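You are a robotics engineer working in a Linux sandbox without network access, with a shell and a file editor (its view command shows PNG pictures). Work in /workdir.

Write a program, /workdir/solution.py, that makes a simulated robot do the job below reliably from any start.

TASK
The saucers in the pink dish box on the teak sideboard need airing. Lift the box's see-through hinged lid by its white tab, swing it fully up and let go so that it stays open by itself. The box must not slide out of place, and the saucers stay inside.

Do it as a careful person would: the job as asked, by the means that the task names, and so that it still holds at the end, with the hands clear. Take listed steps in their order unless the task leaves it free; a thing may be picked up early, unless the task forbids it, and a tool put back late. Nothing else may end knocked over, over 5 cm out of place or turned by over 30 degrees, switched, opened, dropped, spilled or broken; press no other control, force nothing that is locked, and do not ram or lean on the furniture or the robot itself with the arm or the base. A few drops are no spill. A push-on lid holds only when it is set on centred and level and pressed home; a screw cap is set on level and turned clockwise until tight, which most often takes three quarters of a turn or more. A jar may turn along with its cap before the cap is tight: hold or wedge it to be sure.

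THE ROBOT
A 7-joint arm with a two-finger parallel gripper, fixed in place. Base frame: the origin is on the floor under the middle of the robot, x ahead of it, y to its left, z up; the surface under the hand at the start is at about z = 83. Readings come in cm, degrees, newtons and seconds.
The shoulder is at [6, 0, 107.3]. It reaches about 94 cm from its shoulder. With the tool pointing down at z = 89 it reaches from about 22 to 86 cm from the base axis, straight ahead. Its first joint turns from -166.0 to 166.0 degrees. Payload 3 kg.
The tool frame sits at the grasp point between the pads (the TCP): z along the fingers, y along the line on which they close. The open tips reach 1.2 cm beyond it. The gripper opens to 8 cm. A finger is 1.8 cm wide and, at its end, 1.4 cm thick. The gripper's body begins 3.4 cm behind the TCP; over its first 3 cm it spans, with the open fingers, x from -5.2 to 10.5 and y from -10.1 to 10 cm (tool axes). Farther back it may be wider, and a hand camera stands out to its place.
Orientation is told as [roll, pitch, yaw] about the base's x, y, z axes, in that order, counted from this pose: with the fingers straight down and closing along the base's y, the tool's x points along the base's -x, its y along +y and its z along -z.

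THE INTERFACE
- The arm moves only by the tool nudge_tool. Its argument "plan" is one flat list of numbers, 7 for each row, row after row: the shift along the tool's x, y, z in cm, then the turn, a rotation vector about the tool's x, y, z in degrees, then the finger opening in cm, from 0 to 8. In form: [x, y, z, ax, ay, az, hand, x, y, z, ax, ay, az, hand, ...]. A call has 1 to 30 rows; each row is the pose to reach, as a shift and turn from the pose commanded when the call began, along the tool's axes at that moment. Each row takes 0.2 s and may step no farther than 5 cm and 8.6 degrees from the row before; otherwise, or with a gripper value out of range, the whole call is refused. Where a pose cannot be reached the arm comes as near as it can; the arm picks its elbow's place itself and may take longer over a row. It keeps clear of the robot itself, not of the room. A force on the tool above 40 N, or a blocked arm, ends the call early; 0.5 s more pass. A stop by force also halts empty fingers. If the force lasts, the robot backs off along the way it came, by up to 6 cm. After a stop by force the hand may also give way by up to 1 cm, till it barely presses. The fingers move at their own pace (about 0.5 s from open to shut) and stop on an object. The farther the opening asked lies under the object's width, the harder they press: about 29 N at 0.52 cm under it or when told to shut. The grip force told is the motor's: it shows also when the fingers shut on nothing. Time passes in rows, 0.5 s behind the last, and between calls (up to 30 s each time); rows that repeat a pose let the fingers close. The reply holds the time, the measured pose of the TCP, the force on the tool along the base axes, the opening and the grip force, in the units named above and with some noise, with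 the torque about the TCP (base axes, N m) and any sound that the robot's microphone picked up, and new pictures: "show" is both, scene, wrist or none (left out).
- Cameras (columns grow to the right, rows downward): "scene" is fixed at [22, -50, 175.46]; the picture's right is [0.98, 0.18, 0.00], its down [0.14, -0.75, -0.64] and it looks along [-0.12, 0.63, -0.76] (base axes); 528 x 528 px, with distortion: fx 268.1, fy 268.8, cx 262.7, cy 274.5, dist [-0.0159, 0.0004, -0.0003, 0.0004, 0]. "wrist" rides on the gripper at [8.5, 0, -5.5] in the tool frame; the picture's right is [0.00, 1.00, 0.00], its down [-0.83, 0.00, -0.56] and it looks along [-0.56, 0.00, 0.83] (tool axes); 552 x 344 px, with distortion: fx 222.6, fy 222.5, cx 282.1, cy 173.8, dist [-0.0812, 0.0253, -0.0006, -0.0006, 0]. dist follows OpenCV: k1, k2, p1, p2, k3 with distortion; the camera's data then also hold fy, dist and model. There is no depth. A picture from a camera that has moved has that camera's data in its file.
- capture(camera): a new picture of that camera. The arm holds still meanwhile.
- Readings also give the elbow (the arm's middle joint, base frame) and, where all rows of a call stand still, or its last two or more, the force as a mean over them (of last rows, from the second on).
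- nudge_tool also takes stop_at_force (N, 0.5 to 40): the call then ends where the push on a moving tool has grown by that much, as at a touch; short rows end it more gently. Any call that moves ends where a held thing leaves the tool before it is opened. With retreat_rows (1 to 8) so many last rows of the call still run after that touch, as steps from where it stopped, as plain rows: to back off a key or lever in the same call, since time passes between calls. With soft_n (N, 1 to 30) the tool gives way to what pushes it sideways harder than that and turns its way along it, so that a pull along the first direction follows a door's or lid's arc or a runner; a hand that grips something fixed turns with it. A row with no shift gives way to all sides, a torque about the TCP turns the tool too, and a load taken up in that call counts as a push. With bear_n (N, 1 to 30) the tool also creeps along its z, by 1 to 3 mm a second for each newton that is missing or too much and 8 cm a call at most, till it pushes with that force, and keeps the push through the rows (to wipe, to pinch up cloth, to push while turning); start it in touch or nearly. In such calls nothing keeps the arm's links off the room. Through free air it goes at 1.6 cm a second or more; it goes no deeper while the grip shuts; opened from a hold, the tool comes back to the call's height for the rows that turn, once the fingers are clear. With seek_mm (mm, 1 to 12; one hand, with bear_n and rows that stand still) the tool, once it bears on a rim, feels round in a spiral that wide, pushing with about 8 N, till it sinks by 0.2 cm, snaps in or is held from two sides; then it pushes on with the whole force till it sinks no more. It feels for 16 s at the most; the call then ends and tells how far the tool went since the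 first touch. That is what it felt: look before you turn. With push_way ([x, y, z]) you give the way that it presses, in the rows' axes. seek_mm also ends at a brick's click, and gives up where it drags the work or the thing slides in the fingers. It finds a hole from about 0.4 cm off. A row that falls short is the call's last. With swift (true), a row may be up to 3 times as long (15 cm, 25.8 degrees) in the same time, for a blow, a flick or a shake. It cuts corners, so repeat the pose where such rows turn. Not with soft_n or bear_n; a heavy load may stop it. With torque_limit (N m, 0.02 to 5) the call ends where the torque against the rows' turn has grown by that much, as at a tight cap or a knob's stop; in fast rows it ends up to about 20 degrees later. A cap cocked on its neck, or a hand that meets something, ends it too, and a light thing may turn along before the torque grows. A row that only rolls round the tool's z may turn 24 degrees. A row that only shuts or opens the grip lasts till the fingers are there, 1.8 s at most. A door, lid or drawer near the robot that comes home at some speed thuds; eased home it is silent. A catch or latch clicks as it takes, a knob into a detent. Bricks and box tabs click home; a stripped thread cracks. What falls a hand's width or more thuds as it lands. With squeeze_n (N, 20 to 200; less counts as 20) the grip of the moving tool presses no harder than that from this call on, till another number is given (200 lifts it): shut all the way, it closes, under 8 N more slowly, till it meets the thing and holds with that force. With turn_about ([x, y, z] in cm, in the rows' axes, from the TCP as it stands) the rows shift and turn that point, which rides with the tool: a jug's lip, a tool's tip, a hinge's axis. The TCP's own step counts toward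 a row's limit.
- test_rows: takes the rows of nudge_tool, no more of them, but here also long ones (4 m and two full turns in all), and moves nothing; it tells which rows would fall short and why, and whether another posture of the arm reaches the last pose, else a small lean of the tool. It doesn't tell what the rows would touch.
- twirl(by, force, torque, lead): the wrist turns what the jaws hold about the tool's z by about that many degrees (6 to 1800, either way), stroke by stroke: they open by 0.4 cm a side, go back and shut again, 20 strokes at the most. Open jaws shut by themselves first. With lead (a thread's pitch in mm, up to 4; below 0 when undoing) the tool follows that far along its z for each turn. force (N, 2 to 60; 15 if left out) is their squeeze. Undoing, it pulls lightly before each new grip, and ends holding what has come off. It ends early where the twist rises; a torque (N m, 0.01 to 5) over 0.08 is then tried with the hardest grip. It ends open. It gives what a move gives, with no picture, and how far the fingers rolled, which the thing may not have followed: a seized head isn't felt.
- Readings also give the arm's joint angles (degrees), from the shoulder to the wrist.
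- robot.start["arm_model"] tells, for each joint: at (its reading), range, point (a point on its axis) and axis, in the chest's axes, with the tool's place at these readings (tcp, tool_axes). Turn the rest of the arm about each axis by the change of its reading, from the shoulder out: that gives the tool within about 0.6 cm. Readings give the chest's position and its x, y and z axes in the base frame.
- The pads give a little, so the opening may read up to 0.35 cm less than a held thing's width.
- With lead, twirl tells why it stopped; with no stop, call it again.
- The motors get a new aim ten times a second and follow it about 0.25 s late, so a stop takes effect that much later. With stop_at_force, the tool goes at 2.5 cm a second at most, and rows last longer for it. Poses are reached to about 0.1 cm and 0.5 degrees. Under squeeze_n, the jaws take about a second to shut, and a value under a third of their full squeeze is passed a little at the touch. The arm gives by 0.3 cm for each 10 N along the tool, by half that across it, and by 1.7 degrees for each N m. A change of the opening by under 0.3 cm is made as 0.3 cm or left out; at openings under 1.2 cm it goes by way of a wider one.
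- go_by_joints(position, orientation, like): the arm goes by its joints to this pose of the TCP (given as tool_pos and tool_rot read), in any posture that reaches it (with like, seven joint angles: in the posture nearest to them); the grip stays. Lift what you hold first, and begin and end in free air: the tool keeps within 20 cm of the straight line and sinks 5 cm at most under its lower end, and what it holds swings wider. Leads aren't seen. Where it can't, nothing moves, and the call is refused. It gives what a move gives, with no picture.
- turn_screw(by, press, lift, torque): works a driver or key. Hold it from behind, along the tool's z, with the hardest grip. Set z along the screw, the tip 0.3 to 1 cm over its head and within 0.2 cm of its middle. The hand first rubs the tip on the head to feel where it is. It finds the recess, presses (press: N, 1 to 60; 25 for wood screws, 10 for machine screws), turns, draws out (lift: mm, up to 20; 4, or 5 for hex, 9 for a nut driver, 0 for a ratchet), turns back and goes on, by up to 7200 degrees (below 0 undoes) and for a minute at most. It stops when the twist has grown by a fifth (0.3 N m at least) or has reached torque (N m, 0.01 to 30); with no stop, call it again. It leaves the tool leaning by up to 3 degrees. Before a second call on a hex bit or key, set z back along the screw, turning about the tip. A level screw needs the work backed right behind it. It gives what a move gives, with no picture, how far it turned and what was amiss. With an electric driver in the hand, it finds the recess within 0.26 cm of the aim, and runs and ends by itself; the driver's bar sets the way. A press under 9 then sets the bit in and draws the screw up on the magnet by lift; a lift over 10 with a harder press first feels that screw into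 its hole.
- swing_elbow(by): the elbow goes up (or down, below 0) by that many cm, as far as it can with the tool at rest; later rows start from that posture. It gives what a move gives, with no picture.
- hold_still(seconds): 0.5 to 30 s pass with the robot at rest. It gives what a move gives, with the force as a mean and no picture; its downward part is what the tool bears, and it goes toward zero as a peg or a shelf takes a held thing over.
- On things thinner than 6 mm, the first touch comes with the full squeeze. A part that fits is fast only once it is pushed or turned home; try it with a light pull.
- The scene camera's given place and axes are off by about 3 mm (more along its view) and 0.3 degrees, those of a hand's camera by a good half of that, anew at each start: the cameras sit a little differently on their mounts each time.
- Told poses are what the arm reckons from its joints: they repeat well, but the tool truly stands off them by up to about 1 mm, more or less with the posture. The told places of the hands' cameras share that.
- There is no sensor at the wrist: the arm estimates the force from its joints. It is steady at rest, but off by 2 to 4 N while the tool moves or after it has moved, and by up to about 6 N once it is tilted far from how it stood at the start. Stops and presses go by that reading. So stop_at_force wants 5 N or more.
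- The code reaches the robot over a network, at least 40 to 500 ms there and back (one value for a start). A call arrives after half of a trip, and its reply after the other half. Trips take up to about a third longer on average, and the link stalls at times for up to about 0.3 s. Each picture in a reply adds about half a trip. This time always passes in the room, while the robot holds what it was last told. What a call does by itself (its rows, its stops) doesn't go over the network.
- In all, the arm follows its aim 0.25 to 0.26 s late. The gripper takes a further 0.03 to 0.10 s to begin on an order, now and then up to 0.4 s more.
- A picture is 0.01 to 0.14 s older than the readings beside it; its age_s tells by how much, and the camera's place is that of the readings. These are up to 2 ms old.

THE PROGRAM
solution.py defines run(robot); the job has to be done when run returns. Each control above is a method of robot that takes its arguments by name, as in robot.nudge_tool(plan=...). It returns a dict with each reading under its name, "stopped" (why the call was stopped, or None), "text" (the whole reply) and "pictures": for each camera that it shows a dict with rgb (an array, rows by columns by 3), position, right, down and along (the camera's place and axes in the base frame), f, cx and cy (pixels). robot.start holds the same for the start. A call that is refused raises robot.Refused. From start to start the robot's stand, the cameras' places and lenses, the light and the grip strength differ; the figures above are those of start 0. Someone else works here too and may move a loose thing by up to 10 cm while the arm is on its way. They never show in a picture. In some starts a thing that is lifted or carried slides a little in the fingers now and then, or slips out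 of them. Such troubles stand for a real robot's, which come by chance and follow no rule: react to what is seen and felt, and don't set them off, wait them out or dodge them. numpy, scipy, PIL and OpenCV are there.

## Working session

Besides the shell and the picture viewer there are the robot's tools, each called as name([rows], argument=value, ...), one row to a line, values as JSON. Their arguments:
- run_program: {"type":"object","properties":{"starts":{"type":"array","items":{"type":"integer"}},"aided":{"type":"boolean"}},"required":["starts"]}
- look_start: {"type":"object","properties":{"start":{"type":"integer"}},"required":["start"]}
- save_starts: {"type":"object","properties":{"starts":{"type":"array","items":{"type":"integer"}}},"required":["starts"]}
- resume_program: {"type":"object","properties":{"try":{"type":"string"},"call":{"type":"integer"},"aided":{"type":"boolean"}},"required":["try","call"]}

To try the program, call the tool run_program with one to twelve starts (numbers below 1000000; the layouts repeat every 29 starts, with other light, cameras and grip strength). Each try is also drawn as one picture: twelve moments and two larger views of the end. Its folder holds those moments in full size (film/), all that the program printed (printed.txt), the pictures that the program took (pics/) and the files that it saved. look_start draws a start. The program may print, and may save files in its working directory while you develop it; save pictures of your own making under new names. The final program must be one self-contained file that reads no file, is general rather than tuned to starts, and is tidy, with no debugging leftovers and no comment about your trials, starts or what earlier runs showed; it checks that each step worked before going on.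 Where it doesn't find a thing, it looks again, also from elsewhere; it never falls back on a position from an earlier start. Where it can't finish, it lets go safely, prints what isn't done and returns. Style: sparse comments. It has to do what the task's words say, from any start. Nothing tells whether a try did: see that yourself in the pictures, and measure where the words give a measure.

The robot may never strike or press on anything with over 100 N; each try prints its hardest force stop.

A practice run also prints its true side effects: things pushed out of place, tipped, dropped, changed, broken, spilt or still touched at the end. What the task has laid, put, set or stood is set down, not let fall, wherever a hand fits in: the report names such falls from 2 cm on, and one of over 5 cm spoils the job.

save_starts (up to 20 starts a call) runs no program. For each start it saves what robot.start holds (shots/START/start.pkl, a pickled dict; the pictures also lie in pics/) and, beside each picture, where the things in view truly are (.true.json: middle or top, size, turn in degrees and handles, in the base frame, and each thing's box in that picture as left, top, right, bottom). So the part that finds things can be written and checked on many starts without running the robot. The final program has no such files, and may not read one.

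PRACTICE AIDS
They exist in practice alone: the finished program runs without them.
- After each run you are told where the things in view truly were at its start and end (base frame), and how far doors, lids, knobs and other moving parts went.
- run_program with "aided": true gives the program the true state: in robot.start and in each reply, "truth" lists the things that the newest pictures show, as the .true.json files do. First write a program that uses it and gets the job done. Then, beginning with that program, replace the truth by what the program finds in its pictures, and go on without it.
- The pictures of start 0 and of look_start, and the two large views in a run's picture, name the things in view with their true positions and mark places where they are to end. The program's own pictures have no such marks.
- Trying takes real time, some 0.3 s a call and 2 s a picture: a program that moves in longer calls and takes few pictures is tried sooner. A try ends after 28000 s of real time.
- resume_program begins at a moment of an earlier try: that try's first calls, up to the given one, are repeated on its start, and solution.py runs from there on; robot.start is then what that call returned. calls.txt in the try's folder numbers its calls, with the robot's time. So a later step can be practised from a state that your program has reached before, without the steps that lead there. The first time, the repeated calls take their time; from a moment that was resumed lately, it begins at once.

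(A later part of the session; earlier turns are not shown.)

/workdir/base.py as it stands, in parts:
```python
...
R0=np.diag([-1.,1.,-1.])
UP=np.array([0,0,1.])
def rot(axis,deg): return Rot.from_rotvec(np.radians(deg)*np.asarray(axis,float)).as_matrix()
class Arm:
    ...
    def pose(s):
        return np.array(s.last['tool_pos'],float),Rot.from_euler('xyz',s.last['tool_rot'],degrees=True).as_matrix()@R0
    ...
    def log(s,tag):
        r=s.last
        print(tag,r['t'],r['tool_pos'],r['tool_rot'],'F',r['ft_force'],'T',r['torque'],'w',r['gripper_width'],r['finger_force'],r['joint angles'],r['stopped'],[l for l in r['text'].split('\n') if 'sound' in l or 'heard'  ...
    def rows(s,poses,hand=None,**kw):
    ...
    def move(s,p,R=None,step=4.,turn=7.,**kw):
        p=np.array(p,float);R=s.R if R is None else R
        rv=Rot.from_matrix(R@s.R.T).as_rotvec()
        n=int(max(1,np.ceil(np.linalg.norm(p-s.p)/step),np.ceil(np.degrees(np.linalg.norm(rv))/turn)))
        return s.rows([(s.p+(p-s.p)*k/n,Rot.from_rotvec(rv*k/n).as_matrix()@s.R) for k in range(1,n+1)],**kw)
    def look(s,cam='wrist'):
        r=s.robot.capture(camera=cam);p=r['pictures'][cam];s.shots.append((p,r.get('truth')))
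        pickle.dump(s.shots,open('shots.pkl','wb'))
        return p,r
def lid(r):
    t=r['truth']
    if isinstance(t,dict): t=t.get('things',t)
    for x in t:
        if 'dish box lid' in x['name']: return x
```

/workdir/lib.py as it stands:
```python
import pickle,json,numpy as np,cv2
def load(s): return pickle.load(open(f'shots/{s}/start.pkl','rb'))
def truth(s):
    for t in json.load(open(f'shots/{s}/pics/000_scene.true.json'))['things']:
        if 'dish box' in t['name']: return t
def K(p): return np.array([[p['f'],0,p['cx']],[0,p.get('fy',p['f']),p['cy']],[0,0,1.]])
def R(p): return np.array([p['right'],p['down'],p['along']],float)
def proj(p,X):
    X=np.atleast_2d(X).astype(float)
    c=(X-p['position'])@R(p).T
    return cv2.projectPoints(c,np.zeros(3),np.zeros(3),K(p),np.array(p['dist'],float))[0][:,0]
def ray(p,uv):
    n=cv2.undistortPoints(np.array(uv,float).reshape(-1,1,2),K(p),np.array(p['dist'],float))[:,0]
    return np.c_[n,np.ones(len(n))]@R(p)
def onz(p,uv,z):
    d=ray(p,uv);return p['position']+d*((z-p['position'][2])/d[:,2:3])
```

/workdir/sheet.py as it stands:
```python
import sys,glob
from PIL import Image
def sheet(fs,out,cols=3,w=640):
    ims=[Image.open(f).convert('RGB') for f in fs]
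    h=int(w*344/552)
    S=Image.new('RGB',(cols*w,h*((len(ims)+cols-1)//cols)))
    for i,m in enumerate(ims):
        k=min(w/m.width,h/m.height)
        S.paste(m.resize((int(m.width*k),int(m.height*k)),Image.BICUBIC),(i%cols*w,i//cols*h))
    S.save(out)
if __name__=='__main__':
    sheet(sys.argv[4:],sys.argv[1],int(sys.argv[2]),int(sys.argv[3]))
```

```bash
cd /workdir
cat base.py - > solution.py <<'E'
def run(robot):
    a=Arm(robot);a.hand=0
    Y=[0,1,0];X=np.array([1.,0,0])
    Rg=rot(Y,-90)@rot(UP,90)@R0
    pv=np.array([55.7,50,95.8]);g=np.array([26.05,50,96.4])
    for th,d in [(36,.5),(36,1),(36,2),(44,3),(50,4),(56,5),(59,5.8),(60,5.8),(61,5.8),(60,5.6)]:
        ok=a.move(pv-d*X+rot(Y,th)@(g-pv),rot(Y,th)@Rg,step=0.3,stop_at_force=30);a.log(th)
        r=a.look('scene')[1];L=lid(r);print('   ',round(d,2),L['now'],L['pivot'],L['handles'],[(x['centre'],x['tilt']) for x in r['truth'] if x['name']=='pink dish box'])
        if not ok: break
    a.move(a.p,hand=3);a.log('open')
    print(lid(a.look('scene')[1]))
    a.move(a.p-8*a.R[:,2],step=1)
    robot.hold_still(seconds=30)
    print(lid(a.look('scene')[1]))
E
```

```text
(no output)
```

resume_program(try="runs/005_start0", call=20, aided=true)

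```text
start 0: the program ran to its end; ended at 84 s after 25 calls; force stops 0; side effects: dish box was pushed out of place; picture: runs/008_start0/film.png
truly, at the start (base frame, cm): pink dish box lid middle [41.7, 50.0, 105.4], turned to -0.0 degrees (shut 0.0, open 60.0); back blind slat middle [67.0, 16.6, 145.5], turned to 0.0 degrees (shut -2.0, open 70.0); back blind slat middle [67.0, 24.3, 145.5], turned to 0.0 degrees (shut -2.0, open 70.0); back blind slat middle [67.0, 9.0, 145.5], turned to 0.0 degrees (shut -2.0, open 70.0); back blind slat middle [67.0, 31.9, 145.5], turned to 0.0 degrees (shut -2.0, open 70.0); back blind slat middle [67.0, 1.3, 145.5], turned to 0.0 degrees (shut -2.0, open 70.0); back blind slat middle [67.0, 39.6, 145.5], turned to 0.0 degrees (shut -2.0, open 70.0); back blind slat middle [67.0, -6.3, 145.5], turned to 0.0 degrees (shut -2.0, open 70.0); first back window middle [82.9, 17.4, 140.7], turned to 0.0 degrees (shut 0.0, open 60.0); back blind slat middle [67.0, 47.2, 145.5], turned to 0.0 degrees (shut -2.0, open 70.0); back blind slat middle [67.0, -14.0, 145.5], turned to 0.0 degrees (shut -2.0, open 70.0)
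truly, at the end (base frame, cm): pink dish box lid middle [51.4, 49.9, 112.7], turned to 60.0 degrees (shut 0.0, open 60.0); back blind slat middle [67.0, 47.2, 145.5], turned to 0.0 degrees (shut -2.0, open 70.0); back blind slat middle [67.0, 54.9, 145.5], turned to 0.0 degrees (shut -2.0, open 70.0); back blind slat middle [67.0, 39.6, 145.5], turned to 0.0 degrees (shut -2.0, open 70.0); back blind slat middle [67.0, 62.5, 145.5], turned to 0.0 degrees (shut -2.0, open 70.0); pink dish box middle [36.4, 50.0, 89.2], turned -90.0 degrees; cake saucer middle [36.3, 40.8, 87.6], turned -95.0 degrees; cake saucer middle [36.4, 60.0, 87.6], turned -82.0 degrees; back blind slat middle [67.0, 31.9, 145.5], turned to 0.0 degrees (shut -2.0, open 70.0); cake saucer middle [36.4, 60.0, 86.8], turned -82.0 degrees; back blind slat middle [67.0, 70.2, 145.5], turned to 0.0 degrees (shut -2.0, open 70.0); cake saucer middle [36.4, 60.0, 86.0], turned -82.0 degrees
truly, parts that move: pink dish box lid turns from 0 (shut) to 60 (open) degrees: -0 at the start, -0 to 60 on the way, 60 at the end; back blind slat turns from -2 (shut) to 70 (open) degrees: 0 at the start, 0 to 0 on the way, 0 at the end; back blind slat turns from -2 (shut) to 70 (open) degrees: 0 at the start, 0 to 0 on the way, 0 at the end; back blind slat turns from -2 (shut) to 70 (open) degrees: 0 at the start, 0 to 0 on the way, 0 at the end; back blind slat turns from -2 (shut) to 70 (open) degrees: 0 at the start, 0 to 0 on the way, 0 at the end; back blind slat turns from -2 (shut) to 70 (open) degrees: 0 at the start, 0 to 0 on the way, 0 at the end; back blind slat turns from -2 (shut) to 70 (open) degrees: 0 at the start, 0 to 0 on the way, 0 at the end; back blind slat turns from -2 (shut) to 70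 (open) degrees: 0 at the start, 0 to 0 on the way, 0 at the end
0, 113.2]] [([41.1, 50.0, 89.2], 0)]
36 34.0 [30.1, 49.95, 113.67] [-54.1, 0.0, 89.9] F [3.8, 0.2, -3.2] T [0.12, 0.13, -0.14] w 0.78 29.2 [34.6, -7.9, 41.2, 125.4, -57.0, 60.2, 16.3] None []
    2 36.0 [53.7, 49.9, 95.8] [[30.9, 49.9, 113.2]] [([40.0, 49.9, 89.2], 0)]
44 37.3 [31.84, 49.97, 116.64] [-46.0, 0.0, 90.0] F [4.3, 1.7, -7.0] T [-0.24, 0.11, -0.06] w 0.78 28.9 [34.5, -9.0, 37.3, 121.2, -45.8, 58.9, 4.3] None []
    3 43.7 [52.9, 49.9, 95.8] [[32.6, 50.0, 116.0]] [([39.2, 50.0, 89.2], 0)]
50 40.1 [33.22, 49.96, 118.76] [-40.0, 0.0, 90.1] F [3.1, 0.7, -7.0] T [-0.29, 0.23, 0.0] w 0.78 28.5 [34.5, -8.6, 34.7, 117.1, -37.8, 60.2, -4.1] None []
    4 49.7 [51.9, 50.0, 95.8] [[33.8, 49.9, 118.1]] [([38.2, 49.9, 89.2], 0)]
56 42.7 [34.63, 49.96, 120.53] [-34.2, 0.0, 89.8] F [3.4, 0.7, -7.5] T [-0.34, 0.24, -0.11] w 0.78 29.0 [34.2, -7.0, 32.8, 112.1, -31.1, 63.2, -10.8] None []
    5 55.5 [50.9, 49.9, 95.8] [[35.2, 49.9, 119.8]] [([37.2, 49.9, 89.2], 0)]
59 44.5 [35.18, 49.94, 121.42] [-31.0, 0.0, 89.6] F [2.4, 1.5, -6.9] T [-0.11, 0.18, -0.09] w 0.78 29.2 [34.0, -6.0, 32.1, 109.2, -27.7, 65.5, -13.9] None []
    5.8 58.8 [50.0, 49.8, 95.8] [[35.7, 49.9, 120.7]] [([36.3, 49.9, 89.2], 0)]
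60 45.8 [35.59, 49.98, 121.68] [-30.1, 0.1, 89.7] F [3.1, 1.0, -8.4] T [-0.3, 0.25, -0.36] w 0.78 28.5 [33.9, -5.5, 31.8, 108.2, -27.0, 66.0, -15.0] None []
    5.8 59.8 [50.0, 49.8, 95.8] [[36.1, 49.9, 120.9]] [([36.3, 49.9, 89.2], 0)]
61 47.2 [35.87, 50.0, 121.79] [-29.5, 0.0, 89.7] F [-3.3, -0.1, -11.8] T [-0.4, -0.19, -0.14] w 0.78 28.8 [33.8, -5.1, 31.6, 107.6, -26.4, 66.3, -15.6] None []
    5.8 60.0 [50.1, 49.9, 95.8] [[36.3, 50.0, 121.0]] [([36.3, 50.0, 89.3], 0)]
60 48.6 [35.73, 49.99, 121.73] [-29.8, -0.1, 89.7] F [1.2, 2.2, -6.2] T [-0.26, 0.11, -0.05] w 0.78 29.1 [33.8, -5.4, 31.7, 108.0, -26.7, 66.0, -15.3] None []
    5.6 60.0 [50.1, 49.9, 95.8] [[36.2, 50.0, 121.0]] [([36.4, 50.0, 89.2], 0)]
open 50.4 [35.73, 49.99, 121.74] [-29.9, -0.1, 89.7] F [-0.7, 1.1, -1.9] T [-0.24, 0.01, 0.14] w 3.0 0.0 [33.8, -5.3, 31.7, 107.9, -26.7, 66.0, -15.3] None []
{'name': 'pink dish box lid', 'centre': [51.4, 49.9, 112.7], 'handles': [[36.2, 50.0, 121.0]], 'moves': 'turns', 'axis': [0.01, 1.0, 0.0], 'pivot': [50.1, 49.9, 95.8], 'now': 60.0, 'shut_open': [0.0, 60.0]}
{'name': 'pink dish box lid', 'centre': [51.4, 49.9, 112.7], 'handles': [[36.2, 50.0, 121.0]], 'moves': 'turns', 'axis': [0.01, 1.0, 0.0], 'pivot': [50.1, 49.9, 95.8], 'now': 60.0, 'shut_open': [0.0, 60.0]}
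```

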